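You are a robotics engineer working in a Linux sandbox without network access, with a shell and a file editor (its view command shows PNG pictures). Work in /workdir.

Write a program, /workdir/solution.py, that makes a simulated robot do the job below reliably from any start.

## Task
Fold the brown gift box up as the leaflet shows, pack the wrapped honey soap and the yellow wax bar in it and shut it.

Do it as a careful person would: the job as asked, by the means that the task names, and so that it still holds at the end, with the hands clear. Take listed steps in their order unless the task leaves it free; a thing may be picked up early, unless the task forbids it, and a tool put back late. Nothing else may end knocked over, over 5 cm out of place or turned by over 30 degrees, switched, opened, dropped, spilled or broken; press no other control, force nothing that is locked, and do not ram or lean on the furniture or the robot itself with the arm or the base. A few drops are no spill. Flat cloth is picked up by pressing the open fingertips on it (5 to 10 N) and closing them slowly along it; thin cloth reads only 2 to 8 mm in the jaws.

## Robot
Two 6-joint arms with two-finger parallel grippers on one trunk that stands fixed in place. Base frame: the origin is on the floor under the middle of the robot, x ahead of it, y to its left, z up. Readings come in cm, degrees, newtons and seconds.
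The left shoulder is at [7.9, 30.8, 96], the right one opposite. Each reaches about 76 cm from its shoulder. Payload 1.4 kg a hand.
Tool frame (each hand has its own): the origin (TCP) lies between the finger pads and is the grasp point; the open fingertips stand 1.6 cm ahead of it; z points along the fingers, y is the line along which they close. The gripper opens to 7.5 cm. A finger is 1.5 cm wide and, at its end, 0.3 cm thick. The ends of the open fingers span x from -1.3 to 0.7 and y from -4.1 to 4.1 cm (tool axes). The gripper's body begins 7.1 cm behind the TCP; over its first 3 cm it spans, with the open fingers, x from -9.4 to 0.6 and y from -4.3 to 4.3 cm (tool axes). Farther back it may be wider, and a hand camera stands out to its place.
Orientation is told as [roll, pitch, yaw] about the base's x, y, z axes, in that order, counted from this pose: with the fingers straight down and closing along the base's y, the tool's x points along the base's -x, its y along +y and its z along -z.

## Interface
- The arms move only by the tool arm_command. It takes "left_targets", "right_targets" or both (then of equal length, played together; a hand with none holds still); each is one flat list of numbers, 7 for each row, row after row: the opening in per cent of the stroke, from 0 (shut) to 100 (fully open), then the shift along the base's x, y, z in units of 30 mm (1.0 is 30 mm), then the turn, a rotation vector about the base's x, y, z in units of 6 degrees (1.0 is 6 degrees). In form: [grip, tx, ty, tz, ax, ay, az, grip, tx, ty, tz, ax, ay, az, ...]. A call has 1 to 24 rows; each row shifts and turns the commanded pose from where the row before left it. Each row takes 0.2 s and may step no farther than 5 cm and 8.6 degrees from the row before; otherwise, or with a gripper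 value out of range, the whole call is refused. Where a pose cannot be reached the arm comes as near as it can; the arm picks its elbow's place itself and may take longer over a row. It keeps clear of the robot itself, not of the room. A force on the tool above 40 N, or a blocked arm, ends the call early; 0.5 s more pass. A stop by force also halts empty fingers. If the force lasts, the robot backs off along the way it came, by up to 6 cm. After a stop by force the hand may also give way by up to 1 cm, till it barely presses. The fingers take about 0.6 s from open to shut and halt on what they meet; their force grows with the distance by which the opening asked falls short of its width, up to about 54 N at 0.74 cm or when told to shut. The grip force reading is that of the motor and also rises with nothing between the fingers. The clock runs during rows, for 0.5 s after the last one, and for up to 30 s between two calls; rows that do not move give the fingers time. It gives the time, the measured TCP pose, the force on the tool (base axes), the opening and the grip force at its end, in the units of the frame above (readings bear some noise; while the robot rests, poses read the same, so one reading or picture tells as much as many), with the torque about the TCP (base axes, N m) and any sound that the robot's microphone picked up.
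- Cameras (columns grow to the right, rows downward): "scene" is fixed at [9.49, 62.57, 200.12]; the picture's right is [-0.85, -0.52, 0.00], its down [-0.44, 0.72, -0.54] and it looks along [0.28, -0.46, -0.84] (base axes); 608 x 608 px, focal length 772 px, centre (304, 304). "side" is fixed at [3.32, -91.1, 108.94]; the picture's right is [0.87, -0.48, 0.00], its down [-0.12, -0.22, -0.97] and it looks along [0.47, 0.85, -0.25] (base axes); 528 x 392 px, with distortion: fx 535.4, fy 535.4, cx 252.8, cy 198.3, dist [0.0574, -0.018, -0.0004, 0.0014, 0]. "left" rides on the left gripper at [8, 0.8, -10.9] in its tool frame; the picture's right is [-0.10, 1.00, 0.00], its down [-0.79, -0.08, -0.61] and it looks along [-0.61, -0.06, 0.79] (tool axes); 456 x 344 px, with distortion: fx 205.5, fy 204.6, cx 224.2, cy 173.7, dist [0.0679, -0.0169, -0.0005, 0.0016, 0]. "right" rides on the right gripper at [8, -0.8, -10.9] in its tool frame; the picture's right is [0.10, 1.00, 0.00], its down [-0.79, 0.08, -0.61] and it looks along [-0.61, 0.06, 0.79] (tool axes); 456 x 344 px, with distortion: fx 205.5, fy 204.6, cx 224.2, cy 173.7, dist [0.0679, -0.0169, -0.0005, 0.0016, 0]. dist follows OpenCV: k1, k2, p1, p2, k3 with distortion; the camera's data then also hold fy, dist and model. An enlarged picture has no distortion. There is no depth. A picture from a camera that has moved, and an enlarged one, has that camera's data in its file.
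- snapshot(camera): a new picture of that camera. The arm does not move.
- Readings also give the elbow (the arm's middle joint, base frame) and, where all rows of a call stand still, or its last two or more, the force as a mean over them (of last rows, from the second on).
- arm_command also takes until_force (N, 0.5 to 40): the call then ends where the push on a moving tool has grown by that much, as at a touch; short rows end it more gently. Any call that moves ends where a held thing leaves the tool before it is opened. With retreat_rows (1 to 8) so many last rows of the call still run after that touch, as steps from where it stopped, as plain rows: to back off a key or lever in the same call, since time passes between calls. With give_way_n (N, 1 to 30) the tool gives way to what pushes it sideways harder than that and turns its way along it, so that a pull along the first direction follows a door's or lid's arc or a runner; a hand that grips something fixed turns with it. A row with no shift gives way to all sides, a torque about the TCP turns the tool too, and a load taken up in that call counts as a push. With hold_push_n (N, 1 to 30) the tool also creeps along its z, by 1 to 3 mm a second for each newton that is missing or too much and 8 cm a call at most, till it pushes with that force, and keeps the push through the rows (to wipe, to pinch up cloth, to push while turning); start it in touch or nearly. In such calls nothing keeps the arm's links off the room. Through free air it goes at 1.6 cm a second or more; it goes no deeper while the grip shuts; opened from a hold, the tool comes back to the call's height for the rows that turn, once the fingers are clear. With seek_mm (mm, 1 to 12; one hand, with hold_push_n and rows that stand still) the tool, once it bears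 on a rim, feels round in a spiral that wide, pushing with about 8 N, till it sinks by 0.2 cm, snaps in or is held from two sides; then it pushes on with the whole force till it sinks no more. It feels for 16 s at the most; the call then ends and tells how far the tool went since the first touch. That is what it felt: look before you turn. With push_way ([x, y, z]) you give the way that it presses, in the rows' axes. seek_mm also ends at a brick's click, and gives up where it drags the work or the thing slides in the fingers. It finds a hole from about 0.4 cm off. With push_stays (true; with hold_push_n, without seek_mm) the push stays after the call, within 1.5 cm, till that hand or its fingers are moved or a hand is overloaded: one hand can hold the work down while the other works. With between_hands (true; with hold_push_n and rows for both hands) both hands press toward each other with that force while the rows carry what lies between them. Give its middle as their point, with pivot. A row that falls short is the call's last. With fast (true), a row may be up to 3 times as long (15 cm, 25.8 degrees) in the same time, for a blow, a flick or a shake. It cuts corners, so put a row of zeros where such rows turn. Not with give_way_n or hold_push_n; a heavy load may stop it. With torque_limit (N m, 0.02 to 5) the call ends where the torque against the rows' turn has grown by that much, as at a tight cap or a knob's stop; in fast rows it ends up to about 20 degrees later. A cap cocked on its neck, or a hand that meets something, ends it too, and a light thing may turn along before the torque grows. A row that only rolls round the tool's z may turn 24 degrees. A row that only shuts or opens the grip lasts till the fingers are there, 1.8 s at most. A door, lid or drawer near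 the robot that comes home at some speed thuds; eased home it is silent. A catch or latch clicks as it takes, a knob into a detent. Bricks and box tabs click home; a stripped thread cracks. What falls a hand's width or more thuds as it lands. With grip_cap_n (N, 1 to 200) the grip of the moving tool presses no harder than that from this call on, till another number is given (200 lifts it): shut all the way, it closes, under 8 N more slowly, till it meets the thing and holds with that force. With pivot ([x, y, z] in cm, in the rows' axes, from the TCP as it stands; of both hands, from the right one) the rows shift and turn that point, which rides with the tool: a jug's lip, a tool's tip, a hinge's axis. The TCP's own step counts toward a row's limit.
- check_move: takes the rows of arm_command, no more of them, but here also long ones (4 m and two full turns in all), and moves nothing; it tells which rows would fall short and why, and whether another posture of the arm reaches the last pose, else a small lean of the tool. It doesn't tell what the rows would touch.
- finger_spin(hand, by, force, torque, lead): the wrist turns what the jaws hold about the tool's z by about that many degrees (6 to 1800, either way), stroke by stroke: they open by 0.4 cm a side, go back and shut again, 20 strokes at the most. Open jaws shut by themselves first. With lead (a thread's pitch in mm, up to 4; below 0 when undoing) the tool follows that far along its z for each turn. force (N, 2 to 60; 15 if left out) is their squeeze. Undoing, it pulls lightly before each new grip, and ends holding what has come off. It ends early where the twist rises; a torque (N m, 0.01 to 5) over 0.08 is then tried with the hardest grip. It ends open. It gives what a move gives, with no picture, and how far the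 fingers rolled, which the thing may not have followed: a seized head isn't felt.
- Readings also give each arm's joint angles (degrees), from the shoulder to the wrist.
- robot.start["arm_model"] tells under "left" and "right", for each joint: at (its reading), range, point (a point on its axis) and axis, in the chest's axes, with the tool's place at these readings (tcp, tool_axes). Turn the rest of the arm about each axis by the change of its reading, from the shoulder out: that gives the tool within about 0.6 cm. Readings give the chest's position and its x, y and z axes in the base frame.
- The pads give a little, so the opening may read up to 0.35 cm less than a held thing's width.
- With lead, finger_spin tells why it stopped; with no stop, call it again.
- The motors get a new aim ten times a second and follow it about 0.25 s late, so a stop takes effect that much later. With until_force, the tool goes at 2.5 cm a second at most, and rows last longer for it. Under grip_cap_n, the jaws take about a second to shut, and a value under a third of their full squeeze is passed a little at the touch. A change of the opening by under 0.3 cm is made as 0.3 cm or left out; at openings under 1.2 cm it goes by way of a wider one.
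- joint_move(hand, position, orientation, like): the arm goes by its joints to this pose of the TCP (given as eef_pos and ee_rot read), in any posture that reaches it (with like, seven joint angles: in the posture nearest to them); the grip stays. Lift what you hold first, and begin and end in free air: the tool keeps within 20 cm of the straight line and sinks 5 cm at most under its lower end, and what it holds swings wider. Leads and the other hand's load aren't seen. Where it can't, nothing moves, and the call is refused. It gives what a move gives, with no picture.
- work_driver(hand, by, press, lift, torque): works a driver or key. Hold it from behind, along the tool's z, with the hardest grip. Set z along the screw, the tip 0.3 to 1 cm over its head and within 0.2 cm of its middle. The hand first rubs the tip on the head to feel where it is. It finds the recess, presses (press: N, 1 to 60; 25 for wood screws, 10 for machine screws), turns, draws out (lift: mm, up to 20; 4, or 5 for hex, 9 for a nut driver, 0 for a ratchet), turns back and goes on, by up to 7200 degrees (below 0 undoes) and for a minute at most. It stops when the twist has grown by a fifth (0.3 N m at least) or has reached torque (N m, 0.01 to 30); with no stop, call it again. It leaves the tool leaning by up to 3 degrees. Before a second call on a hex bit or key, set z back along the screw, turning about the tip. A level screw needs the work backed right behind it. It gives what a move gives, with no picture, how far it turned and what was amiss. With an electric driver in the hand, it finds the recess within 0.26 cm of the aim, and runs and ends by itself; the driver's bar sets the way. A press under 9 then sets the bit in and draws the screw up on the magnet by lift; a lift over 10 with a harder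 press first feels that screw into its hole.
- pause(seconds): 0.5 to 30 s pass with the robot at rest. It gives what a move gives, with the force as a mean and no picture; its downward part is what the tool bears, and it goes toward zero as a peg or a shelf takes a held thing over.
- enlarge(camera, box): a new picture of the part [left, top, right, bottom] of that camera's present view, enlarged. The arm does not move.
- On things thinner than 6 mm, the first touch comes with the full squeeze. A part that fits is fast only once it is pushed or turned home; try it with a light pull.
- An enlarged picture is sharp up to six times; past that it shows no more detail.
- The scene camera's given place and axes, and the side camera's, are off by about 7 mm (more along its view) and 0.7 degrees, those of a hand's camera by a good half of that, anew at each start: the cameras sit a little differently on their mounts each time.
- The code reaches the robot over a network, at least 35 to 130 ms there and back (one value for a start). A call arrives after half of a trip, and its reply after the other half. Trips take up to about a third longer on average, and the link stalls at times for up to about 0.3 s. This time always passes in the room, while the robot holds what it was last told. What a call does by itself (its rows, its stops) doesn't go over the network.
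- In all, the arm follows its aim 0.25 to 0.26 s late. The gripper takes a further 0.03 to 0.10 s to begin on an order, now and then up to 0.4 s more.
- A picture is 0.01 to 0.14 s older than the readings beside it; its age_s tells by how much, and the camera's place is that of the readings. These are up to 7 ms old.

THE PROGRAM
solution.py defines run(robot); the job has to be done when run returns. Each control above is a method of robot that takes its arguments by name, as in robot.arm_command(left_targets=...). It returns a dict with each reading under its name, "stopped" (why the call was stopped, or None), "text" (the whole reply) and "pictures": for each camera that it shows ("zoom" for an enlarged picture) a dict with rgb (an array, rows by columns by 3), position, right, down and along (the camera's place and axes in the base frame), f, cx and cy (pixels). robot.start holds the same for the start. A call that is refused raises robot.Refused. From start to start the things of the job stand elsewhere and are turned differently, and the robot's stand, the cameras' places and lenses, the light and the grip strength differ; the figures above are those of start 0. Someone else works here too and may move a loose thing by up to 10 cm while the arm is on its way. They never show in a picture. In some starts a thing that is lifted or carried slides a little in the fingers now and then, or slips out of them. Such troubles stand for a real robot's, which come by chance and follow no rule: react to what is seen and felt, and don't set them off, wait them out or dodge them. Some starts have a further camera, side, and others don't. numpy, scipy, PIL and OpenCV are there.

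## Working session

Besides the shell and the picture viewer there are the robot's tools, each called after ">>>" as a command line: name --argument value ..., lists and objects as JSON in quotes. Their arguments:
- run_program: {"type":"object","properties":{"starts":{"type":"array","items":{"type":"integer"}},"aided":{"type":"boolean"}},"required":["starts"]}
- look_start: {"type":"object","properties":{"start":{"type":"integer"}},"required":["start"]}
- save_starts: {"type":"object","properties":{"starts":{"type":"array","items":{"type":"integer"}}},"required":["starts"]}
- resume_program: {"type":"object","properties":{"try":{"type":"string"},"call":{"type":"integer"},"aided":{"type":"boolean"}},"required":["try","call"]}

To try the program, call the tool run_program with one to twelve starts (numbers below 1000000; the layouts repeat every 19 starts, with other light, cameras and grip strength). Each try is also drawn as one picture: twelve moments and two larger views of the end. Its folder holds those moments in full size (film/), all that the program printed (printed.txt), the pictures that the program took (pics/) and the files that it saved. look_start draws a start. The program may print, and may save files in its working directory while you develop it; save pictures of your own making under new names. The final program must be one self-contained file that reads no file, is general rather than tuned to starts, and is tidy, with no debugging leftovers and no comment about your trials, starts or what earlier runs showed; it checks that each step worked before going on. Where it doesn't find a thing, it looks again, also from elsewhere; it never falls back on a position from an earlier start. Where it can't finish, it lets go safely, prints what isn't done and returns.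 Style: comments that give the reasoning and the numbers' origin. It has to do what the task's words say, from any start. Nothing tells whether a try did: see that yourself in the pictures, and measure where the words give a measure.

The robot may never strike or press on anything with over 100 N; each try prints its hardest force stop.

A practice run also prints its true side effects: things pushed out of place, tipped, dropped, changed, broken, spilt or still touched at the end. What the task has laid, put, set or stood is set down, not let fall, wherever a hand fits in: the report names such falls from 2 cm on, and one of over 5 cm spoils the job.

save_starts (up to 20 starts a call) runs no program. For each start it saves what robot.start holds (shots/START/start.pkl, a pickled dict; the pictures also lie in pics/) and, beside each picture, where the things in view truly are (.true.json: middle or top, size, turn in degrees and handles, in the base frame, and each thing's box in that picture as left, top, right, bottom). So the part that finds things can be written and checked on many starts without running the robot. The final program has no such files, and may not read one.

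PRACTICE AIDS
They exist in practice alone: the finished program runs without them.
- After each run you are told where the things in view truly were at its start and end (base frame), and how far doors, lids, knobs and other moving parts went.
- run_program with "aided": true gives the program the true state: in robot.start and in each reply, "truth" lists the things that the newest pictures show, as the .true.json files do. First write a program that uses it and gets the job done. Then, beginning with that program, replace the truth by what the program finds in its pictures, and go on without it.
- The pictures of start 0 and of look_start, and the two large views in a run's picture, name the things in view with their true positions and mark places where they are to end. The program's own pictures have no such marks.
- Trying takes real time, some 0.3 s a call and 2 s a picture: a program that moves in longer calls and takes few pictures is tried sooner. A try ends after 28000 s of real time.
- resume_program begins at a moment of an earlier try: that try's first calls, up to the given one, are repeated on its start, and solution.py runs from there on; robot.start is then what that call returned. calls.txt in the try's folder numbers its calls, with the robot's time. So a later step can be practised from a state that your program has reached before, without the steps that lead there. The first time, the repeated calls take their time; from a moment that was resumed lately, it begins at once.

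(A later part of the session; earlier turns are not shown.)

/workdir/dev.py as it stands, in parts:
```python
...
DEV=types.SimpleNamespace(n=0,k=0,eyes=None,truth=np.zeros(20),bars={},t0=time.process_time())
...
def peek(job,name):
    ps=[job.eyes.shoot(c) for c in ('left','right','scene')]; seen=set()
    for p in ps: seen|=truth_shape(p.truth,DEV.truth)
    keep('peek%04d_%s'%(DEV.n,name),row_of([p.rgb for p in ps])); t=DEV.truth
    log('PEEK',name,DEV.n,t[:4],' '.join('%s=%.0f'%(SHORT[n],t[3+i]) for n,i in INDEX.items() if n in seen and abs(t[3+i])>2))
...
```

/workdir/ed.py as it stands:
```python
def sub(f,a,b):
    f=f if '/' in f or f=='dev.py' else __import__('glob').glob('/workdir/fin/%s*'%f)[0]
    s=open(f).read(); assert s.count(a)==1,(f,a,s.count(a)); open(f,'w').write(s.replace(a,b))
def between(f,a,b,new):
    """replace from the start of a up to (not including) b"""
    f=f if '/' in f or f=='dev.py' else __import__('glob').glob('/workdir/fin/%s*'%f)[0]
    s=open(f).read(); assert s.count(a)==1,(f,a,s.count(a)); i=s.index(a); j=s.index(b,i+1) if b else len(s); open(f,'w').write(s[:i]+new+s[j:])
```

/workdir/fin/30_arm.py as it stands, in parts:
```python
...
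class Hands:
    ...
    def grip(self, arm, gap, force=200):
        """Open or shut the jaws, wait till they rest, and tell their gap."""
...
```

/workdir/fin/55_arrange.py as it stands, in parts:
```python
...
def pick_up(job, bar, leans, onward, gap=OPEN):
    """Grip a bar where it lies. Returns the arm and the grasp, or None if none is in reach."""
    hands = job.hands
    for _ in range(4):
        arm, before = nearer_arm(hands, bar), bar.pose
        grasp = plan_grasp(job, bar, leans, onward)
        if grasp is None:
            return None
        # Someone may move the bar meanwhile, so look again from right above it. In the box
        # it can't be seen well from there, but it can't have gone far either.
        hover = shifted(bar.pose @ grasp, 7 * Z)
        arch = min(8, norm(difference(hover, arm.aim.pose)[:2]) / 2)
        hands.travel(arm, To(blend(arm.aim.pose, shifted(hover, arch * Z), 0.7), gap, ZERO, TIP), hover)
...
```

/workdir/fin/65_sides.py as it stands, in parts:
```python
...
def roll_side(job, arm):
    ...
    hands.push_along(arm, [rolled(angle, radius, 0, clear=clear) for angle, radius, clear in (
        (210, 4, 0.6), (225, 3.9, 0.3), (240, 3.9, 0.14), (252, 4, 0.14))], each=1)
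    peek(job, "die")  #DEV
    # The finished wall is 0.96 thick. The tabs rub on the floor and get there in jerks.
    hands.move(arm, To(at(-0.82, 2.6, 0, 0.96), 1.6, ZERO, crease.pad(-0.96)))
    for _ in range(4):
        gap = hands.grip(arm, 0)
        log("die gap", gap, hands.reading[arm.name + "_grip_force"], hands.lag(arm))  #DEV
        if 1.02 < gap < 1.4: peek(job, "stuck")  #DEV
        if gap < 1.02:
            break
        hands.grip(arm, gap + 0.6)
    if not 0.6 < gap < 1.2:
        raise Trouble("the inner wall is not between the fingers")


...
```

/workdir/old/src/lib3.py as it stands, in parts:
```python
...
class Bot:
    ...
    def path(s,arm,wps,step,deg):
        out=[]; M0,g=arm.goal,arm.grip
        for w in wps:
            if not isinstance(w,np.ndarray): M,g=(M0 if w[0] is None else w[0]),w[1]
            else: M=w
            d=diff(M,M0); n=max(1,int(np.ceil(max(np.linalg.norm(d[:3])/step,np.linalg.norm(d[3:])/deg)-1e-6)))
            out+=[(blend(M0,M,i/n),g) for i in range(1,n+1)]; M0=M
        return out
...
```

```bash
cd /workdir && python3 - <<'E'
import sys; sys.path.insert(0,'/workdir')
from ed import *
sub('65','''    for _ in range(4):
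        gap = hands.grip(arm, 0)''','''    for ease in (0.6, 0.6, 0.9, 1.2, 1.2, 0.6):
        gap = hands.grip(arm, 0)''')
sub('65','hands.grip(arm, gap + 0.6)','hands.grip(arm, gap + ease)')
sub('65','''        if 1.02 < gap < 1.4: peek(job, "stuck")  #DEV
''','')
E
grep -E 'PEEK|^stroke|^STEP|>>' runs/089_start302/log.txt | tail -22 | cut -c1-120; grep -E '^fit' runs/089_start302/log.txt | sed -n '28,50p' | cut -c1-90; for d in runs/089*; do grep '^fit' $d/log.txt | tail -1 | sed 's/.*(err[^)]*)//'; done
```

```text
stroke 48.5 7.3 49.8 7.3 39.5 -25.6 40.0 -25.4 to 37.9 -0.1 175.66
stroke 49.2 7.4 50.0 7.3 39.9 -25.4 40.1 -25.3 to 38.1 -0.1 175.55
stroke 49.5 7.4 50.1 7.3 39.8 -25.3 40.1 -25.3 to 38.1 -0.0 175.23
stroke 49.8 7.4 49.4 7.3 40.0 -25.2 39.3 -25.2 to 37.5 0.0 175.18
stroke 47.8 7.8 49.5 7.4 39.2 -25.2 39.9 -25.3 to 37.7 -0.0 175.92
stroke 49.1 7.5 50.0 7.3 39.8 -25.3 40.1 -25.3 to 38.0 -0.0 175.51
stroke 49.6 7.5 49.4 7.3 40.2 -25.3 39.4 -25.3 to 37.5 -0.0 175.34
stroke 48.9 7.5 49.9 7.4 39.6 -25.3 40.0 -25.3 to 38.0 -0.0 175.55
stroke 49.6 7.5 50.1 7.3 39.9 -25.2 40.1 -25.2 to 38.2 0.0 175.30
PEEK mishap 176 38.0 0.0 175.0 0.0 
STEP lay the blank out 1
PEEK mishap 258 38.0 0.0 175.0 0.0 
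STEP lay the blank out 2
PEEK mishap 359 36.9 4.4 -173.0 0.0 
STEP lay the blank out 3
PEEK mishap 439 36.9 4.4 -173.0 0.0 
STEP lay the blank out 4
PEEK mishap 519 36.9 4.4 -173.0 0.0 
STEP lay the blank out 5
PEEK mishap 599 36.9 4.4 -173.0 0.0 
STEP lay the blank out 6
PEEK mishap 679 36.9 4.4 -173.0 0.0 
fit67 c231 s q0.78/100 box 38.0 0.1 175 (err -0.0 0.1 0)
fit68 c231 s q0.80/99 box 37.9 -0.0 176 (err -0.1 -0.0 1)
fit69 c231 s q0.80/99 box 37.9 -0.0 176 (err -0.1 -0.0 1)
fit81 c233 s q0.79/100 box 38.0 0.0 176 (err -0.0 0.0 1)
fit82 c233 s q0.80/100 box 38.0 -0.0 176 (err 0.0 -0.0 1)
fit83 c233 s q0.80/100 box 38.0 -0.0 176 (err 0.0 -0.0 1)
fit147 c287 s q0.13/248 box 64.5 -0.6 -160 (err 26.5 -0.6 25)
fit159 c311 s q0.76/100 box 38.0 0.1 175 (err -0.0 0.1 0)
fit160 c311 s q0.77/100 box 37.9 0.0 176 (err -0.1 0.0 1)
fit161 c311 s q0.77/100 box 37.9 0.0 176 (err -0.1 0.0 1)
fit173 c313 s q0.80/100 box 38.0 0.0 176 (err -0.0 0.0 1)
fit269 c388 s q0.74/109 box 36.8 4.4 -173 (err -0.1 0.0 0)
fit281 c412 s q0.75/110 box 36.8 4.5 -173 (err -0.1 0.1 0)
fit282 c412 s q0.75/110 box 36.8 4.5 -173 (err -0.1 0.1 0)
fit283 c412 s q0.75/110 box 36.8 4.5 -173 (err -0.1 0.1 0)
fit295 c414 s q0.76/110 box 36.8 4.4 -173 (err -0.1 0.0 0)
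fit296 c414 s q0.77/111 box 36.8 4.4 -173 (err -0.1 -0.0 0)
fit297 c414 s q0.77/111 box 36.8 4.4 -173 (err -0.1 -0.0 0)
fit362 c468 s q0.75/110 box 36.8 4.4 -173 (err -0.1 0.0 0)
fit374 c492 s q0.75/110 box 36.8 4.5 -173 (err -0.1 0.1 0)
fit375 c492 s q0.75/110 box 36.8 4.5 -173 (err -0.1 0.1 0)
fit376 c492 s q0.75/110 box 36.8 4.5 -173 (err -0.1 0.1 0)
fit388 c494 s q0.75/110 box 36.8 4.4 -173 (err -0.1 0.0 0)

 back=93 lid=84 tuck=91
 lid=87 tuck=89
 back=92 lid=87[91] tuck=89
 back=92 lid=86 tuck=90
 lid=86 tuck=89
 back=92 lid=86 tuck=90
 lid=86 tuck=89
 lid=86 tuck=89
 lid=86 tuck=89
```

```bash
cd /workdir; ls; wc -l fin/*; cat mk.sh final.sh st.sh tl.sh
```

```text
C.py
G.py
L.py
V.py
__pycache__
a1.py
a10.py
a11.py
a12.py
a2.py
a3.py
a4.py
a5.py
a6.py
a7.py
a8.py
a9.py
b1.py
b2.py
b3.py
b4.py
b5.py
b6.py
b7.py
c1.py
c2.py
c3.py
c4.py
c5.py
dev.py
ed.py
exp
fin
final.sh
gm.py
lg.sh
mk.sh
old
outl.py
pics
rect.py
runs
sheet.py
shots
solution.py
src
st.sh
start0
study.pkl
tl.sh
top.py
   124 fin/10_geom.py
   129 fin/20_card.py
   313 fin/30_arm.py
   395 fin/40_vision.py
   191 fin/45_table.py
    62 fin/50_survey.py
   312 fin/55_arrange.py
   204 fin/60_walls.py
   285 fin/65_sides.py
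    78 fin/70_pack.py
   179 fin/75_lid.py
   125 fin/90_run.py
  2397 total
#!/bin/bash
# dev build: mk.sh [stop mark] [experiment file]
cd /workdir; cat fin/*.py dev.py $2 > solution.py; echo "DEV.stop='$1'; run=guarded(run)" >> solution.py; python3 -m py_compile solution.py
#!/bin/bash
cd /workdir; cat fin/*.py | grep -v '#DEV$' | python3 -c "import sys; open('solution.py','w').write(sys.stdin.read().rstrip()+'\n')"; python3 -m py_compile solution.py; grep -n 'DEV\|dev_\|log(\|peek(' solution.py; wc -l solution.py
#!/bin/bash
# st.sh [run]: per start: retries, mishaps, last mark
n=${1:-$(ls -d /workdir/runs/* | tail -1 | sed 's/.*runs\///; s/_.*//')}; for d in /workdir/runs/${n}_*; do echo "== $(basename $d) $(grep MARK $d/log.txt | tail -1)"; grep -E '^STEP .* [1-9]$|MISHAP|GAVE UP|>>|recount|Error|PEEK end' $d/log.txt | grep -v 'heard: *a* *click' | sed '/^PEEK/s/ [RL]\(frea\|baea\|ou\)=\(89\|90\|91\)//g; /^PEEK/s/ [RL]\(to=8[1-4]\|in=9[5-8]\)//g' | cut -c1-${W:-170}; done
#!/bin/bash
# tl.sh FROM [width]: logs of the last batch from a mark on
n=$(ls -d /workdir/runs/* | tail -1 | sed 's/.*runs\///; s/_.*//'); for d in /workdir/runs/${n}_*; do echo "== $d"; sed -n "${1:+/MARK $1/,\$}p" $d/log.txt | grep -v '^ *File\|\^\^\^\|^ear swing\|try: f(robot)\|staged(\|lambda j\|f(job); mark' | sed '/^fit/s/ (err[^)]*)//; /^PEEK/s/ [RL]\(frea\|baea\|ou\)=\(89\|90\|91\)//g; /^PEEK/s/ [RL]\(to=8[1-4]\|in=9[5-8]\)//g' | cut -c1-${2:-150}; done
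```

```bash
cd /workdir; ./mk.sh; cat fin/10_geom.py fin/20_card.py fin/30_arm.py
```

```text
import re
from collections import namedtuple
from copy import copy
from functools import partial

import cv2
import numpy as np
from scipy.ndimage import distance_transform_edt, map_coordinates
from scipy.spatial.transform import Rotation

# ======================================================================================
# Geometry. Lengths are in cm, angles in degrees, forces in N; a pose is a 4x4 matrix.
# ======================================================================================

X, Y, Z = np.eye(3)
ZERO = np.zeros(3)
DOWN = np.diag([-1.0, 1.0, -1.0])   # the tool's axes at roll = pitch = yaw = 0
TABLE = 74.0                        # height of the table top


def sin(deg):
    return np.sin(np.radians(deg))


def cos(deg):
    return np.cos(np.radians(deg))


def norm(v):
    return np.linalg.norm(v, axis=-1)


def unit(v):
    return v / (norm(v)[..., None] + 1e-12)


def wrap(deg, period=360):
    return (deg + period / 2) % period - period / 2


def ramp(values, at, width):
    """A soft threshold: -1 well under it, 1 well over it."""
    return np.clip((values - at) / width, -1, 1)


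def polar(centre, deg, radius):
    return centre[0] + radius * cos(deg), centre[1] + radius * sin(deg)


def rot(axis, deg):
    """Rotation matrix about a unit axis."""
    x, y, z = axis
    skew = np.array([[0, -z, y], [z, 0, -x], [-y, x, 0]])
    return np.eye(3) + sin(deg) * skew + (1 - cos(deg)) * skew @ skew


def from_rotvec(v):
    return rot(unit(v), norm(v))


def axes(z, x):
    """Rotation matrix with the given z axis, and its x axis as near to x as can be."""
    z = unit(z)
    x = unit(x - z * (x @ z))
    return np.stack([x, np.cross(z, x), z], axis=1)


def pose(rotation=np.eye(3), position=ZERO):
    m = np.eye(4)
    m[:3, :3], m[:3, 3] = rotation, position
    return m


def on_table(x, y, yaw):
    return pose(rot(Z, yaw), (x, y, TABLE))


def yaw_of(m):
    return np.degrees(np.arctan2(m[1, 0], m[0, 0]))


def apply(m, points):
    return np.asarray(points, float) @ m[:3, :3].T + m[:3, 3]


def inverse(m):
    return pose(m[:3, :3].T, -m[:3, :3].T @ m[:3, 3])


def shifted(m, by):
    return pose(m[:3, :3], m[:3, 3] + by)


def about(point, axis, deg):
    """The motion that turns about a line."""
    r = rot(axis, deg)
    return pose(r, point - r @ point)


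def difference(a, b):
    """Shift and rotation vector that take pose b to pose a."""
    turn = Rotation.from_matrix(a[:3, :3] @ b[:3, :3].T).as_rotvec(degrees=True)
    return np.r_[a[:3, 3] - b[:3, 3], turn]


def nudged(m, by):
    """Pose m moved by such a shift and rotation vector."""
    return pose(from_rotvec(by[3:]) @ m[:3, :3], m[:3, 3] + by[:3])


def blend(a, b, share):
    return nudged(a, share * difference(b, a))


def squared_up(columns, position):
    """A pose from axes that were rounded for printing."""
    u, _, vt = np.linalg.svd(np.array(columns, float).T)
    return pose(u @ vt, position)


def camera_pose(data):
    return squared_up([data["right"], data["down"], data["along"]], data["position"])


# ======================================================================================
# The card: a mailer blank of 17 stiff panels. Its frame lies on the table under the
# middle of the floor panel: u to the right, v toward the lid, w up. The outline and the
# creases are those of the flat blank, measured in pictures from straight above.
# ======================================================================================

CARD = 0.28                                  # thickness
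SIDE, WALL, HEIGHT = 9.33, 5.4, 6.3          # half length, half width, height of the box
LID, TUCK, TUCK_END = 11.69, 22.16, 27.94    # v of the lid's and tuck's creases, and its end
WING = 8.17                                  # u of the wings' creases
CENTROID = np.array([0, 5.6, 0])             # of the flat blank

Panel = namedtuple("Panel", "parent point axis outline")


def blank_panels():
    """Each panel with its crease; a positive angle folds it toward the box's inside."""
    def panel(parent, point, axis, outline):
        return Panel(parent, np.array([*point, CARD / 2]), np.array([*axis, 0.0]),
                     np.array(outline, float))

    def both_sides(half):
        return half + [(-u, v) for u, v in half[::-1]]

    panels = {
        # The floor's own "crease" is its back edge, about which the whole box can tip.
        "floor": panel(None, (0, WALL), (-1, 0), both_sides([(SIDE, -WALL), (SIDE, WALL)])),
        "front": panel("floor", (0, -WALL), (-1, 0), both_sides(
            [(0.01, -10.63), (0.55, -10.78), (0.98, -11.2), (1.09, -11.71), (9.05, -11.71),
             (9.05, -WALL)])),
        "back": panel("floor", (0, WALL), (1, 0), both_sides([(9.05, WALL), (9.05, 11.75)])),
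        "lid": panel("back", (0, LID), (1, 0), both_sides([(8.3, LID), (8.3, 22.25)])),
        "tuck": panel("lid", (0, TUCK), (1, 0), both_sides(
            [(7.77, TUCK), (7.77, 25.78), (7.62, 26.55), (7.05, 27.35), (6.42, 27.76),
             (5.55, TUCK_END)])),
    }
    ear = [(9, 5.77), (13.65, 5.77), (14.02, 6.17), (14.02, 9.94), (11.48, 11.37), (9, 11.53)]
    right_hand_flaps = (
        ("front ear", "front", 9.0, [(u, -v) for u, v in ear]),
        ("back ear", "back", 9.0, ear),
        ("outer", "floor", SIDE, [(SIDE, -5.42), (9.95, -5.56), (15.72, -5.56), (15.72, 5.56),
                                  (9.95, 5.56), (SIDE, 5.42)]),
        ("top", "outer", 15.63, [(15.63, -5.12), (16.31, -5.1), (16.31, 5.1), (15.63, 5.12)]),
        ("inner", "top", 16.31, [(16.31, -5.1), (22.48, -4.82), (22.48, -3.93), (22.78, -3.68),
                                 (22.78, -2), (22.48, -1.78), (22.48, 1.78), (22.78, 2),
                                 (22.78, 3.68), (22.48, 3.93), (22.48, 4.82), (16.31, 5.1)]),
        ("wing", "lid", WING, [(WING, 12.05), (9.12, 12.16), (9.98, 12.5), (10.92, 13.12),
                               (11.85, 14), (12.82, 15.2), (13.63, 16.46), (13.63, 19.66),
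                               (WING, 21.66)]),
    )
    for side, sign in (("right ", 1), ("left ", -1)):
        for name, parent, u, outline in right_hand_flaps:
            panels[side + name] = panel(parent if parent in panels else side + parent,
                                        (sign * u, 0), (0, -sign), np.array(outline) * (sign, 1))
    return panels


PANELS = blank_panels()
INDEX = {name: i for i, name in enumerate(PANELS)}


def panel_frames(shape):
    """Where each panel is. A shape is x, y and yaw of the card, then each panel's angle."""
    frames = []
    for panel, angle in zip(PANELS.values(), shape[3:]):
        parent = frames[INDEX[panel.parent]] if panel.parent else on_table(*shape[:3])
        frames.append(parent @ about(panel.point, panel.axis, angle))
    return np.array(frames)


def carried_by():
    """[i, j]: does panel i move when crease j folds?"""
    table = np.eye(len(PANELS), dtype=bool)
    for i, panel in enumerate(PANELS.values()):
        if panel.parent:
            table[i] |= table[INDEX[panel.parent]]
    return table


def rim_points(outlines, step):
    """Points along outlines: the outline's number, the point, the outward direction."""
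    rows = []
    for i, corners in enumerate(outlines):
        following = np.roll(corners, -1, axis=0)
        sense = np.sign(np.sum(corners[:, 0] * following[:, 1] - corners[:, 1] * following[:, 0]))
        for a, b in zip(corners, following):
            du, dv = sense * unit(b - a)
            count = int(norm(b - a) / step + 0.2)
            rows += [(i, *(a + (b - a) * (k + 0.5) / count), CARD / 2, dv, -du, 0)
                     for k in range(count)]
    rows = np.array(rows)
    return rows[:, 0].astype(int), rows[:, 1:4], rows[:, 4:]


def panel_charts():
    """For each panel, which cells of 0.5 mm it covers; the flat blank fits in +-30 cm."""
    charts = np.zeros((len(PANELS), 1201, 1201), np.uint8)
    for chart, panel in zip(charts, PANELS.values()):
        cv2.fillPoly(chart, [np.round(panel.outline * 20 + 600).astype(np.int32)], 1)
    return charts > 0


CARRIED_BY = carried_by()
RIM_STEP = 0.6
RIM_PANEL, RIM_POINT, RIM_OUT = rim_points([p.outline for p in PANELS.values()], RIM_STEP)
CHARTS = panel_charts()


def chart_cells(points):
    cells = np.clip(points[..., :2] * 20 + 600.5, 0, 1200).astype(int)
    return cells[..., 1], cells[..., 0]


def on_blank(points):
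    """Which of these points in the card's frame lie on the flat blank?"""
    return CHARTS.any(axis=0)[chart_cells(points)]


def first_hit(frames, eye, rays):
    """How many ray lengths from the eye each ray first meets the card (inf: never)."""
    rotations = frames[:, :3, :3]
    origin = np.einsum("pi,pij->pj", eye - frames[:, :3, 3], rotations)
    local = rays @ rotations
    far = (CARD / 2 - origin[:, 2:]) / (local[..., 2] + 1e-9)
    rows, columns = chart_cells(origin[:, None] + far[..., None] * local)
    inside = CHARTS[np.arange(len(frames))[:, None], rows, columns]
    return np.where(inside & (far > 0), far, np.inf).min(axis=0)


# ======================================================================================
# The arms. Their readings are off by up to 1.5 cm and 6 degrees and their joints are soft,
# so every move is planned in true poses and turned into commands through a model.
# ======================================================================================

TIP = np.array([0.05, 0, 1.6])      # the shut fingers' end, in the tool frame
OPEN = 7.5                          # the jaws' widest gap

# Degrees per N m: the give of the motors' position loops (80 and 10 N m/rad), which the
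# readings show, and that of the gears behind them, which they don't.
MOTOR_GIVE = np.degrees(1 / np.array([80, 80, 80, 10, 10, 10]))
GEAR_GIVE = np.array([0.095, 0.095, 0.095, 0.33, 0.33, 0.33])
FRICTION_LAG = np.array([0.06, 0.25, 0.12, 0.12, 0.2, 0.08])     # degrees that a joint trails

# An arm's 22 unknown errors and their spread: the joints' zeros, the mount of the arm and
# that of its camera (a shift and a turn each), and the sag of joints 2 to 5 per N m of
# their load. PLAY is what is left over at each joint from one pose to the next.
ARM_ERRORS = np.r_[np.zeros(18), 0.03, 0.04, 0.3, 0.35]
ARM_SPREAD = np.r_[1.5, 1.5, 1.5, 2, 2.5, 2.5, 0.6, 0.6, 0.6, 1.2, 1.2, 0.5,
                   0.6, 0.4, 0.4, 0.6, 0.6, 0.6, 0.05, 0.05, 0.1, 0.15]
PLAY = np.array([0.15, 0.12, 0.15, 0.25, 0.25, 0.25])

# One waypoint: the tool's true pose, the jaws' gap, the force to push with and the point of
# the tool that pushes. What is left out stays as it was.
To = namedtuple("To", "pose gap force point", defaults=(None,) * 4)
# One row: the same, with the joints, the way each last moved, how far beyond them the motors
# are aimed, and the pose that is commanded for that.
Aim = namedtuple("Aim", "pose gap force point joints way lead command")


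class Trouble(Exception):
    """A step did not go as planned."""


def tool_at(place, rotation, point=TIP):
    """The pose that puts a point of the tool at a place."""
    return pose(rotation, place - rotation @ point)


def block(xs, ys, zs):
    return np.array([(x, y, z) for x in xs for y in ys for z in zs], float)


def hand_parts(gap):
    """The hand as convex parts, with a margin: two fins, the body, the camera's stick."""
    fins = [np.r_[block((-0.8, 1), (s * (gap / 2 - 0.25), s * (gap / 2 + 0.5)), (1.9,)),
                  block((-7.3, 1), (s * (gap / 2 - 0.25), s * (gap / 2 + 2.4)), (-5.4,))]
            for s in (-1, 1)]
    return fins + [block((-9.9, 1), (-4.8, 4.8), (-5.4, -11)),
                   block((0, 10.5), (-2.5, 2.5), (-9.5, -14))]


class Arm:
    def __init__(self, start, name):
        self.name, self.side = name, 1 if name == "left" else -1
        model, chest = start["arm_model"][name], np.array(start["chest position"])
        self.used = [0, 1, 3, 4, 5, 6]      # the third of the seven readings is no joint
        self.zero, self.limits, points, directions = (
            np.array(model[key], float)[self.used] for key in ("at", "range", "point", "axis"))
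        self.points, self.directions = points + chest, unit(directions)
        self.tool = squared_up(model["tool_axes"], np.array(model["tcp"]) + chest)
        self.camera = inverse(self.read_pose(start)) @ camera_pose(start["pictures"][name])
        self.errors = ARM_ERRORS.copy()
        self.aim = Aim(None, OPEN, ZERO, TIP, None, None, None, None)
        self.halt(start)
        self.stopped = False    # since a stop, the commanded pose is known only roughly
        self.trail = []         # the poses through which a bar in the jaws has come

    def read_pose(self, reading):
        turn = Rotation.from_euler("xyz", reading[self.name + "_ee_rot"], degrees=True)
        return pose(turn.as_matrix() @ DOWN, reading[self.name + "_eef_pos"])

    def read_joints(self, reading):
        return np.array(reading[self.name + "_joint angles"])[self.used]

    def recount(self, reading):
        """In free air the command lies just the friction's lag beyond the reading."""
        self.aim = self.aim._replace(command=self.chain(self.read_joints(reading) + self.aim.lead)[0])

    def halt(self, reading):
        """After a stop the robot counts on from where it stands."""
        self.aim = self.aim._replace(force=ZERO, point=TIP)
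        self.aim = self.aim._replace(pose=self.true_pose(reading), joints=self.read_joints(reading),
                                     way=np.zeros(6), lead=np.zeros(6), command=self.read_pose(reading))
        self.bias = np.zeros(6)

    def chain(self, joints):
        """The tool's pose as the robot reckons it, and each joint's place and axis."""
        m, points, directions = np.eye(4), [], []
        for point, direction, turn in zip(self.points, self.directions, joints - self.zero):
            points.append(apply(m, point))
            directions.append(m[:3, :3] @ direction)
            m = m @ about(point, direction, turn)
        return m @ self.tool, np.array(points), np.array(directions)

    def jacobian(self, joints, point=ZERO):
        tool, points, directions = self.chain(joints)
        return np.r_[np.radians(np.cross(directions, apply(tool, point) - points)).T, directions.T]

    def torques(self, joints, force, point):
        return np.degrees(force @ self.jacobian(joints, point)[:3]) / 100

    def model(self, joints, errors):
        """The tool's true pose at these joint readings, with nothing pushing on it."""
        tool, points, directions = self.chain(joints)
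        # Rough masses (kg) of the links; the fitted sag takes up their error.
        centres = np.r_[(points[1:3] + points[2:4]) / 2, points[4:], [apply(tool, (-4.4, 0, -9))]]
        masses = np.triu(np.ones((4, 5))) * (1.4, 1, 0.45, 0.4, 0.7)
        levers = masses @ centres - masses.sum(axis=1)[:, None] * points[1:5]
        load = 0.098 * (levers[:, 0] * directions[1:5, 1] - levers[:, 1] * directions[1:5, 0])
        tool = self.chain(joints + errors[:6] + np.r_[0, errors[18:] * load, 0])[0]
        middle = pose(position=(35, 0, 80))
        return nudged(middle, errors[6:12]) @ inverse(middle) @ tool

    def locator(self, reading):
        """The tool's true pose at this reading, as a function of the arm's errors."""
        joints = self.read_joints(reading)
        rounding = inverse(self.chain(joints)[0]) @ self.read_pose(reading)
        joints = joints - GEAR_GIVE * self.torques(joints, self.aim.force, self.aim.point)
        return lambda errors: self.model(joints, errors) @ rounding

    def true_pose(self, reading):
        return self.locator(reading)(self.errors)

    def solve(self, goal, joints, point=TIP):
        """Joints that bring the tool to a true pose, and by how much they miss (cm, degrees).
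        At a joint's limit the turn gives way, not the point."""
        low, high = self.limits[:, 0] + 2, self.limits[:, 1] - 2
        weight = np.array([1, 1, 1, 0.02, 0.02, 0.02])
        for _ in range(25):
            now = self.model(joints, self.errors)
            miss = np.r_[apply(goal, point) - apply(now, point), difference(goal, now)[3:]]
            if np.abs(miss).max() < 0.03:
                break
            slope = self.jacobian(joints, point) * weight[:, None]
            for _ in range(3):
                step = np.linalg.solve(slope.T @ slope + 1e-6 * np.eye(6), slope.T @ (miss * weight))
                blocked = ((joints <= low) & (step < 0)) | ((joints >= high) & (step > 0))
                if not blocked.any():
                    break
                slope[:, blocked] = 0
            if np.abs(step).max() < 0.01:
                break
            joints = np.clip(joints + step * min(1, 15 / np.abs(step).max()), low, high)
        return joints, norm(miss[:3]), norm(miss[3:])

    def reaches(self, poses, lean=1):
        """The joints at each pose of a path, or None if one of them is out of reach."""
        joints, path = np.array([-20 * self.side, 30, 80, 40, 80, -20 * self.side]), []
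        for goal in poses:
            joints, miss, turn = self.solve(goal, joints)
            if miss > 0.1 or turn > lean:
                return None
            path.append(joints)
        return path

    def plan(self, waypoints, step, turn, slack):
        """Rows through the waypoints, which may be missed by slack cm. A force is made by
        aiming as far beyond the pose as the joints give under it."""
        rows, last = [], self.aim
        for to in waypoints:
            to = to if isinstance(to, To) else To(to)
            goal, gap, force, point = (old if new is None else new for new, old in zip(to, last))
            span = difference(goal, last.pose)
            count = int(max(norm(span[:3]) / step, norm(span[3:]) / turn,
                            norm(force - last.force) / 3) + 0.999) or 1
            first = last
            for share in np.arange(1, count + 1) / count:
                now, push = nudged(first.pose, share * span), first.force + share * (force - first.force)
                joints, miss, lean = self.solve(now, last.joints, point)
                if miss > slack or lean > 40:
                    raise Trouble(f"the {self.name} hand cannot reach {np.round(now[:3, 3])}")
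                way = np.clip(last.way + (joints - last.joints) / 0.3, -1, 1)
                lead = (self.bias + way * FRICTION_LAG
                        + (MOTOR_GIVE + GEAR_GIVE) * self.torques(joints, push, point))
                last = Aim(self.model(joints, self.errors) if max(miss, lean) > 0.1 else now,
                           first.gap + share * (gap - first.gap), push, point, joints, way, lead,
                           self.chain(np.clip(joints + lead, *self.limits.T))[0])
                rows.append(last)
        return rows


class Hands:
    """Moves both arms and keeps the newest readings."""

    def __init__(self, robot):
        self.robot, self.reading, self.clicks = robot, robot.start, 0
        self.left, self.right = self.arms = Arm(robot.start, "left"), Arm(robot.start, "right")

    def other(self, arm):
        return self.right if arm is self.left else self.left

    def call(self, control, **arguments):
        reply = getattr(self.robot, control)(**arguments)
        dev_call(self, control, reply)  #DEV
        if "left_eef_pos" in reply:
            self.reading = reply
        self.clicks += sum(line.count("click") for line in re.findall(r"heard:.*", reply["text"]))
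        return reply

    def where(self, arm):
        return arm.true_pose(self.reading)

    def gap(self, arm):
        return self.reading[arm.name + "_gripper_width"]

    def wait(self, seconds):
        self.call("pause", seconds=seconds)

    @staticmethod
    def row(gap, change):
        return [float(np.clip(100 * gap / OPEN, 0, 100)), *map(float, change / (3, 3, 3, 6, 6, 6))]

    def move(self, arm, *waypoints, beside=(), step=3.0, turn=7.5, slack=0.5, **options):
        """Move an arm through waypoints, at most step cm and turn degrees a row; the other
        arm goes through the waypoints beside at the same time."""
        plans = {arm: arm.plan(waypoints, step, turn, slack)}
        if beside:
            plans[self.other(arm)] = self.other(arm).plan(beside, step, turn, slack)
        count = max(map(len, plans.values()))
        plans = {a: rows + rows[-1:] * (count - len(rows)) for a, rows in plans.items()}
        at, hitches = 0, 0
        while at < count:
            targets, sent = {a.name + "_targets": [] for a in plans}, []
            before = [a.aim for a in self.arms]
            while at < count and len(sent) < 24:
                changes = {a: difference(rows[at].command, a.aim.command) for a, rows in plans.items()}
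                parts = 1 + int(max(max(norm(c[:3]) / 4.8, norm(c[3:]) / 8.4) for c in changes.values()))
                for a, change in changes.items():
                    a.aim = plans[a][at]._replace(command=nudged(a.aim.command, change / parts))
                    targets[a.name + "_targets"] += self.row(a.aim.gap, change / parts)
                sent.append((at, {a: a.aim for a in plans}))
                at += parts == 1
            try:
                reply = self.call("arm_command", **targets, **options)
            except self.robot.Refused as refusal:
                self.left.aim, self.right.aim = before
                raise Trouble(f"the move was refused: {refusal}")
            short = re.search(r"out of reach.*?row (\d+).*short by ([\d.]+) cm", reply["text"])
            if not (reply["stopped"] or short):
                continue
            # Card that touches both fingers counts as held, and ends the call when it slides
            # off them. That is no trouble, as it is with a bar.
            slid = not arm.trail and "left the tool" in reply["text"] and re.search(r"in row (\d+)", reply["text"])
            hitches += 1
            self.left.stopped = self.right.stopped = True
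            if hitches > 8 or (reply["stopped"] and not slid):
                for a in self.arms:
                    a.halt(reply)
                raise Trouble(f"the move was stopped: {reply['stopped'] or 'out of reach'}")
            # The call ended in that row, and the robot counts on from where it has got to.
            at, aims = sent[min(int((slid or short).group(1)), len(sent)) - 1]
            at += not slid
            for a in self.arms:
                a.aim = aims.get(a, a.aim)
                if slid:
                    plans.setdefault(a, [a.aim] * count)
                    a.aim = a.aim._replace(command=a.read_pose(reply))
                elif f"{a.name} hand out of reach" in reply["text"]:
                    a.recount(reply)
            if not slid and float(short.group(2)) > slack + 1:
                raise Trouble("the hands are in each other's way or too near the robot")

    def grip(self, arm, gap, force=200):
        """Open or shut the jaws, wait till they rest, and tell their gap."""
        for _ in range(3):
            before = self.gap(arm)
            self.move(arm, To(gap=gap), grip_cap_n=force)
            if abs(self.gap(arm) - before) < 0.1 or abs(self.gap(arm) - gap) < 0.15:
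                break
        return self.gap(arm)

    def lag(self, arm):
        """From where the pushing point is to where it should be."""
        return apply(arm.aim.pose, arm.aim.point) - apply(self.where(arm), arm.aim.point)

    def steer(self, arm, gain):
        """Make the next rows allow for a share of what the arm now lags behind."""
        miss = difference(arm.aim.pose, self.where(arm))
        arm.bias = arm.bias + gain * np.linalg.solve(arm.jacobian(arm.aim.joints), miss)

    def settle(self, arm, rounds=1):
        """In free air, take out the few millimetres by which friction stops the arm short."""
        for _ in range(rounds):
            if norm(self.lag(arm)) > 0.08:
                self.steer(arm, 1)
                self.move(arm, To())

    def push_along(self, arm, waypoints, each=2, step=0.6, gain=0.7):
        """Move against the card's resistance, correcting the lag on the way."""
        for i in range(0, len(waypoints), each):
            self.move(arm, *waypoints[i:i + each], step=step)
            dev_lag(self, arm)  #DEV
            self.steer(arm, gain)

    def travel(self, arm, *waypoints, step=3.0):
        """Move through free air: corrections that were made elsewhere no longer hold."""
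        arm.bias = np.zeros(6)
        self.move(arm, *waypoints, step=step, slack=6)

    def can_follow(self, arm, poses, lean=1):
        """Are these poses in reach one after the other, and clear of the robot itself?"""
        path = arm.reaches(poses, lean)
        if path is None:
            return False
        rows, last = [], arm.aim.command
        for joints in path:
            command = arm.chain(joints)[0]
            rows += self.row(arm.aim.gap, difference(command, last))
            last = command
        return "short" not in self.call("check_move", **{arm.name + "_targets": rows})["text"]
```

>>> run_program --starts '[312,313,314,315,316,317,318,302,311,100]' --aided true

```text
start 312: the program ran to its end; ended at 1071 s after 637 calls; force stops 0; side effects: none; picture: runs/092_start312/film.png
truly, at the start (base frame, cm): brown gift box middle [35.2, 5.3, 74.1], turned 145.0 degrees; wrapped honey soap middle [23.9, 24.6, 75.0], turned 136.0 degrees; brown gift box inside top [35.0, 5.0, 74.3], turned 145.0 degrees; yellow wax bar middle [34.9, -36.4, 74.8], turned 172.0 degrees; brown gift box right front ear middle [30.6, 18.7, 74.1], turned to -0.0 degrees (shut 90.0, open 0.0); brown gift box right outer wall middle [24.9, 12.4, 74.1], turned to -0.0 degrees (shut 90.0, open 0.0); brown gift box lid middle [25.6, -8.6, 74.1], turned to -0.0 degrees (shut 90.0, open 0.0); brown gift box right wall top middle [22.0, 14.4, 74.1], turned to -0.0 degrees (shut 90.0, open 0.0); brown gift box front wall middle [40.0, 12.3, 74.1], turned to 0.0 degrees (shut 90.0, open 0.0); brown gift box tuck flap middle [21.1, -15.3, 74.1], turned to -0.0 degrees (shut 90.0, open 0.0); brown gift box right inner wall middle [19.2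, 16.3, 74.1], turned to 0.0 degrees (shut 90.0, open 0.0); brown gift box back wall middle [30.4, -1.7, 74.1], turned to -0.0 degrees (shut 90.0, open 0.0); brown gift box right back ear middle [21.1, 4.8, 74.1], turned to 0.0 degrees (shut 90.0, open 0.0); brown gift box left lid wing middle [34.3, -14.6, 74.1], turned to 0.0 degrees (shut 90.0, open 0.0); brown gift box right lid wing middle [16.9, -2.7, 74.1], turned to 0.0 degrees (shut 90.0, open 0.0); brown gift box left back ear middle [39.8, -8.1, 74.1], turned to 0.0 degrees (shut 90.0, open 0.0)
truly, at the end (base frame, cm): brown gift box middle [38.8, 0.0, 74.1], turned -89.0 degrees; wrapped honey soap middle [39.3, 2.7, 75.3], turned 179.0 degrees; brown gift box inside top [39.2, 0.0, 74.3], turned -89.0 degrees; yellow wax bar middle [39.5, -3.4, 75.1], turned -179.0 degrees; brown gift box left wall top middle [38.7, 9.0, 80.5], turned to 82.5 degrees (shut 90.0, open 0.0); brown gift box right wall top middle [38.9, -9.0, 80.5], turned to 82.6 degrees (shut 90.0, open 0.0); brown gift box left outer wall middle [38.7, 9.4, 77.3], turned to 89.6 degrees (shut 90.0, open 0.0); brown gift box left front ear middle [35.7, 9.0, 77.2], turned to 89.5 degrees (shut 90.0, open 0.0); brown gift box right outer wall middle [38.9, -9.3, 77.3], turned to 89.6 degrees (shut 90.0, open 0.0); brown gift box right front ear middle [35.8, -9.0, 77.2], turned to 89.5 degrees (shut 90.0, open 0.0); brown gift box left inner wall middle [38.7, 8.7, 77.4], turned to 96.8 degrees (shut 90.0, open 0.0); brown gift box right inner wall middle [38.9, -8.6, 77.4], turned to 96.7 degrees (shut 90.0, open 0.0); brown gift box left back ear middle [41.7, 9.1, 77.1], turned to 89.5 degrees (shut 90.0, open 0.0); brown gift box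 left lid wing middle [38.9, 7.7, 78.0], turned to 102.5 degrees (shut 90.0, open 0.0); brown gift box right back ear middle [41.8, -9.0, 77.1], turned to 89.5 degrees (shut 90.0, open 0.0); brown gift box right lid wing middle [39.0, -7.7, 78.0], turned to 102.9 degrees (shut 90.0, open 0.0)
truly, parts that move: brown gift box right front ear turns from 90 (shut) to 0 (open) degrees: -0 at the start, -8.9 to 151.3 on the way, 89.5 at the end; brown gift box right outer wall turns from 90 (shut) to 0 (open) degrees: -0 at the start, -0 to 90.4 on the way, 89.6 at the end; brown gift box lid turns from 90 (shut) to 0 (open) degrees: -0 at the start, -8.1 to 91.3 on the way, 91.3 at the end; brown gift box right wall top turns from 90 (shut) to 0 (open) degrees: -0 at the start, -0 to 98.6 on the way, 82.6 at the end; brown gift box front wall turns from 90 (shut) to 0 (open) degrees: 0 at the start, 0 to 139.2 on the way, 89.2 at the end; brown gift box tuck flap turns from 90 (shut) to 0 (open) degrees: -0 at the start, -0 to 115.2 on the way, 88.2 at the end; brown gift box right inner wall turns from 90 (shut) to 0 (open) degrees: 0 at the start, 0 to 111.5 on the way, 96.7 at the end; brown gift box back wall turns from 90 (shut) to 0 (open) degrees: -0 at the start, -0.1 to 145.5 on the way, 91.2 at the end
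The box is folded, packed and shut.

start 313: the program ran to its end; ended at 1156 s after 662 calls; force stops 0; side effects: none; picture: runs/092_start313/film.png
truly, at the start (base frame, cm): brown gift box middle [36.1, 0.3, 74.1], turned -53.0 degrees; wrapped honey soap middle [36.4, 22.3, 75.0], turned 19.0 degrees; brown gift box inside top [36.4, 0.6, 74.3], turned -53.0 degrees; yellow wax bar middle [28.7, -21.8, 74.8], turned -19.0 degrees; brown gift box right front ear middle [36.2, -13.8, 74.1], turned to -0.0 degrees (shut 90.0, open 0.0); brown gift box front wall middle [29.3, -4.8, 74.1], turned to 0.0 degrees (shut 90.0, open 0.0); brown gift box left wall top middle [26.5, 13.1, 74.1], turned to 0.0 degrees (shut 90.0, open 0.0); brown gift box left inner wall middle [24.4, 15.8, 74.1], turned to 0.0 degrees (shut 90.0, open 0.0); brown gift box left outer wall middle [28.6, 10.3, 74.1], turned to -0.0 degrees (shut 90.0, open 0.0); brown gift box left back ear middle [36.0, 14.5, 74.1], turned to 0.0 degrees (shut 90.0, open 0.0); brown gift box right outer wall middle [43.6, -9.7, 74.1], turned to -0.0 degrees (shut 90.0, open 0.0); brown gift box right wall top middle [45.7, -12.4, 74.1], turned to 0.0 degrees (shut 90.0, open 0.0); brown gift box left front ear middle [22.5, 4.4, 74.1], turned to -0.0 degrees (shut 90.0, open 0.0); brown gift box left lid wing middle [43.3, 18.9, 74.1], turned to 0.0 degrees (shut 90.0, open 0.0); brown gift box right inner wall middle [47.8, -15.2, 74.1], turned to 0.0 degrees (shut 90.0, open 0.0); brown gift box back wall middle [42.9, 5.5, 74.1], turned to -0.0 degrees (shut 90.0, open 0.0)
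truly, at the end (base frame, cm): brown gift box middle [37.1, 0.5, 74.1], turned -90.0 degrees; wrapped honey soap middle [37.1, 3.1, 75.3], turned -2.0 degrees; brown gift box inside top [37.5, 0.5, 74.3], turned -90.0 degrees; yellow wax bar middle [37.7, -3.1, 75.1], turned 1.0 degrees; brown gift box left wall top middle [37.0, 9.5, 80.5], turned to 84.2 degrees (shut 90.0, open 0.0); brown gift box left outer wall middle [37.0, 9.9, 77.3], turned to 89.6 degrees (shut 90.0, open 0.0); brown gift box right wall top middle [37.1, -8.5, 80.5], turned to 82.8 degrees (shut 90.0, open 0.0); brown gift box left front ear middle [34.0, 9.5, 77.2], turned to 89.5 degrees (shut 90.0, open 0.0); brown gift box left inner wall middle [37.0, 9.2, 77.4], turned to 95.1 degrees (shut 90.0, open 0.0); brown gift box left back ear middle [40.0, 9.5, 77.1], turned to 89.5 degrees (shut 90.0, open 0.0); brown gift box left lid wing middle [37.2, 8.2, 77.9], turned to 101.9 degrees (shut 90.0, open 0.0); brown gift box right outer wall middle [37.2, -8.8, 77.3], turned to 89.6 degrees (shut 90.0, open 0.0); brown gift box right front ear middle [34.1, -8.5, 77.2], turned to 89.5 degrees (shut 90.0, open 0.0); brown gift box right inner wall middle [37.1, -8.1, 77.4], turned to 96.5 degrees (shut 90.0, open 0.0); brown gift box right back ear middle [40.1, -8.5, 77.1], turned to 89.5 degrees (shut 90.0, open 0.0); brown gift box right lid wing middle [37.3, -7.2, 78.0], turned to 102.4 degrees (shut 90.0, open 0.0)
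truly, parts that move: brown gift box right front ear turns from 90 (shut) to 0 (open) degrees: -0 at the start, -9.8 to 148.2 on the way, 89.5 at the end; brown gift box front wall turns from 90 (shut) to 0 (open) degrees: 0 at the start, 0 to 139.7 on the way, 89.2 at the end; brown gift box left wall top turns from 90 (shut) to 0 (open) degrees: 0 at the start, -0.1 to 99.3 on the way, 84.2 at the end; brown gift box left inner wall turns from 90 (shut) to 0 (open) degrees: 0 at the start, -0.1 to 101.2 on the way, 95.1 at the end; brown gift box left outer wall turns from 90 (shut) to 0 (open) degrees: -0 at the start, -0 to 90.4 on the way, 89.6 at the end; brown gift box left back ear turns from 90 (shut) to 0 (open) degrees: 0 at the start, -24.1 to 141.3 on the way, 89.5 at the end; brown gift box right outer wall turns from 90 (shut) to 0 (open) degrees: -0 at the start, -0 to 90.4 on the way, 89.6 at the end; brown gift box right wall top turns from 90 (shut) to 0 (open) degrees: 0 at the start, 0 to 99.2 on the way, 82.8 at the end
The box is folded, packed and shut.

start 314: the program ran to its end; ended at 1300 s after 803 calls; force stops 0; side effects: none; picture: runs/092_start314/film.png
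truly, at the start (base frame, cm): brown gift box middle [39.4, -8.2, 74.1], turned -35.0 degrees; wrapped honey soap middle [35.3, 37.8, 75.0], turned 149.0 degrees; brown gift box inside top [39.6, -7.8, 74.3], turned -35.0 degrees; yellow wax bar middle [39.8, -30.2, 74.8], turned 74.0 degrees; brown gift box front wall middle [34.5, -15.1, 74.1], turned to 0.0 degrees (shut 90.0, open 0.0); brown gift box right front ear middle [43.9, -21.6, 74.1], turned to -0.0 degrees (shut 90.0, open 0.0); brown gift box right outer wall middle [49.7, -15.3, 74.1], turned to -0.0 degrees (shut 90.0, open 0.0); brown gift box right wall top middle [52.5, -17.3, 74.1], turned to 0.0 degrees (shut 90.0, open 0.0); brown gift box left front ear middle [25.3, -8.5, 74.1], turned to -0.0 degrees (shut 90.0, open 0.0); brown gift box left inner wall middle [23.5, 3.0, 74.1], turned to 0.0 degrees (shut 90.0, open 0.0); brown gift box left wall top middle [26.3, 1.0, 74.1], turned to 0.0 degrees (shut 90.0, open 0.0); brown gift box right inner wall middle [55.3, -19.3, 74.1], turned to 0.0 degrees (shut 90.0, open 0.0); brown gift box left back ear middle [34.9, 5.3, 74.1], turned to 0.0 degrees (shut 90.0, open 0.0); brown gift box left outer wall middle [29.2, -1.0, 74.1], turned to -0.0 degrees (shut 90.0, open 0.0); brown gift box back wall middle [44.3, -1.1, 74.1], turned to -0.0 degrees (shut 90.0, open 0.0); brown gift box right back ear middle [53.6, -7.8, 74.1], turned to 0.0 degrees (shut 90.0, open 0.0)
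truly, at the end (base frame, cm): brown gift box middle [38.6, 0.8, 74.1], turned -88.0 degrees; wrapped honey soap middle [39.2, 3.5, 75.3], turned -178.0 degrees; brown gift box inside top [39.0, 0.8, 74.3], turned -88.0 degrees; yellow wax bar middle [39.5, -2.5, 75.1], turned 1.0 degrees; brown gift box left wall top middle [38.3, 9.8, 80.5], turned to 82.1 degrees (shut 90.0, open 0.0); brown gift box right wall top middle [38.9, -8.2, 80.5], turned to 82.5 degrees (shut 90.0, open 0.0); brown gift box left outer wall middle [38.3, 10.2, 77.3], turned to 89.6 degrees (shut 90.0, open 0.0); brown gift box left front ear middle [35.3, 9.7, 77.2], turned to 89.5 degrees (shut 90.0, open 0.0); brown gift box right outer wall middle [38.9, -8.5, 77.3], turned to 89.6 degrees (shut 90.0, open 0.0); brown gift box left inner wall middle [38.3, 9.4, 77.4], turned to 97.2 degrees (shut 90.0, open 0.0); brown gift box right front ear middle [35.8, -8.3, 77.2], turned to 89.5 degrees (shut 90.0, open 0.0); brown gift box left back ear middle [41.3, 9.9, 77.1], turned to 89.5 degrees (shut 90.0, open 0.0); brown gift box right inner wall middle [38.9, -7.8, 77.4], turned to 96.8 degrees (shut 90.0, open 0.0); brown gift box left lid wing middle [38.5, 8.5, 77.9], turned to 101.5 degrees (shut 90.0, open 0.0); brown gift box right back ear middle [41.9, -8.1, 77.1], turned to 89.5 degrees (shut 90.0, open 0.0); brown gift box right lid wing middle [39.0, -6.9, 78.0], turned to 103.1 degrees (shut 90.0, open 0.0)
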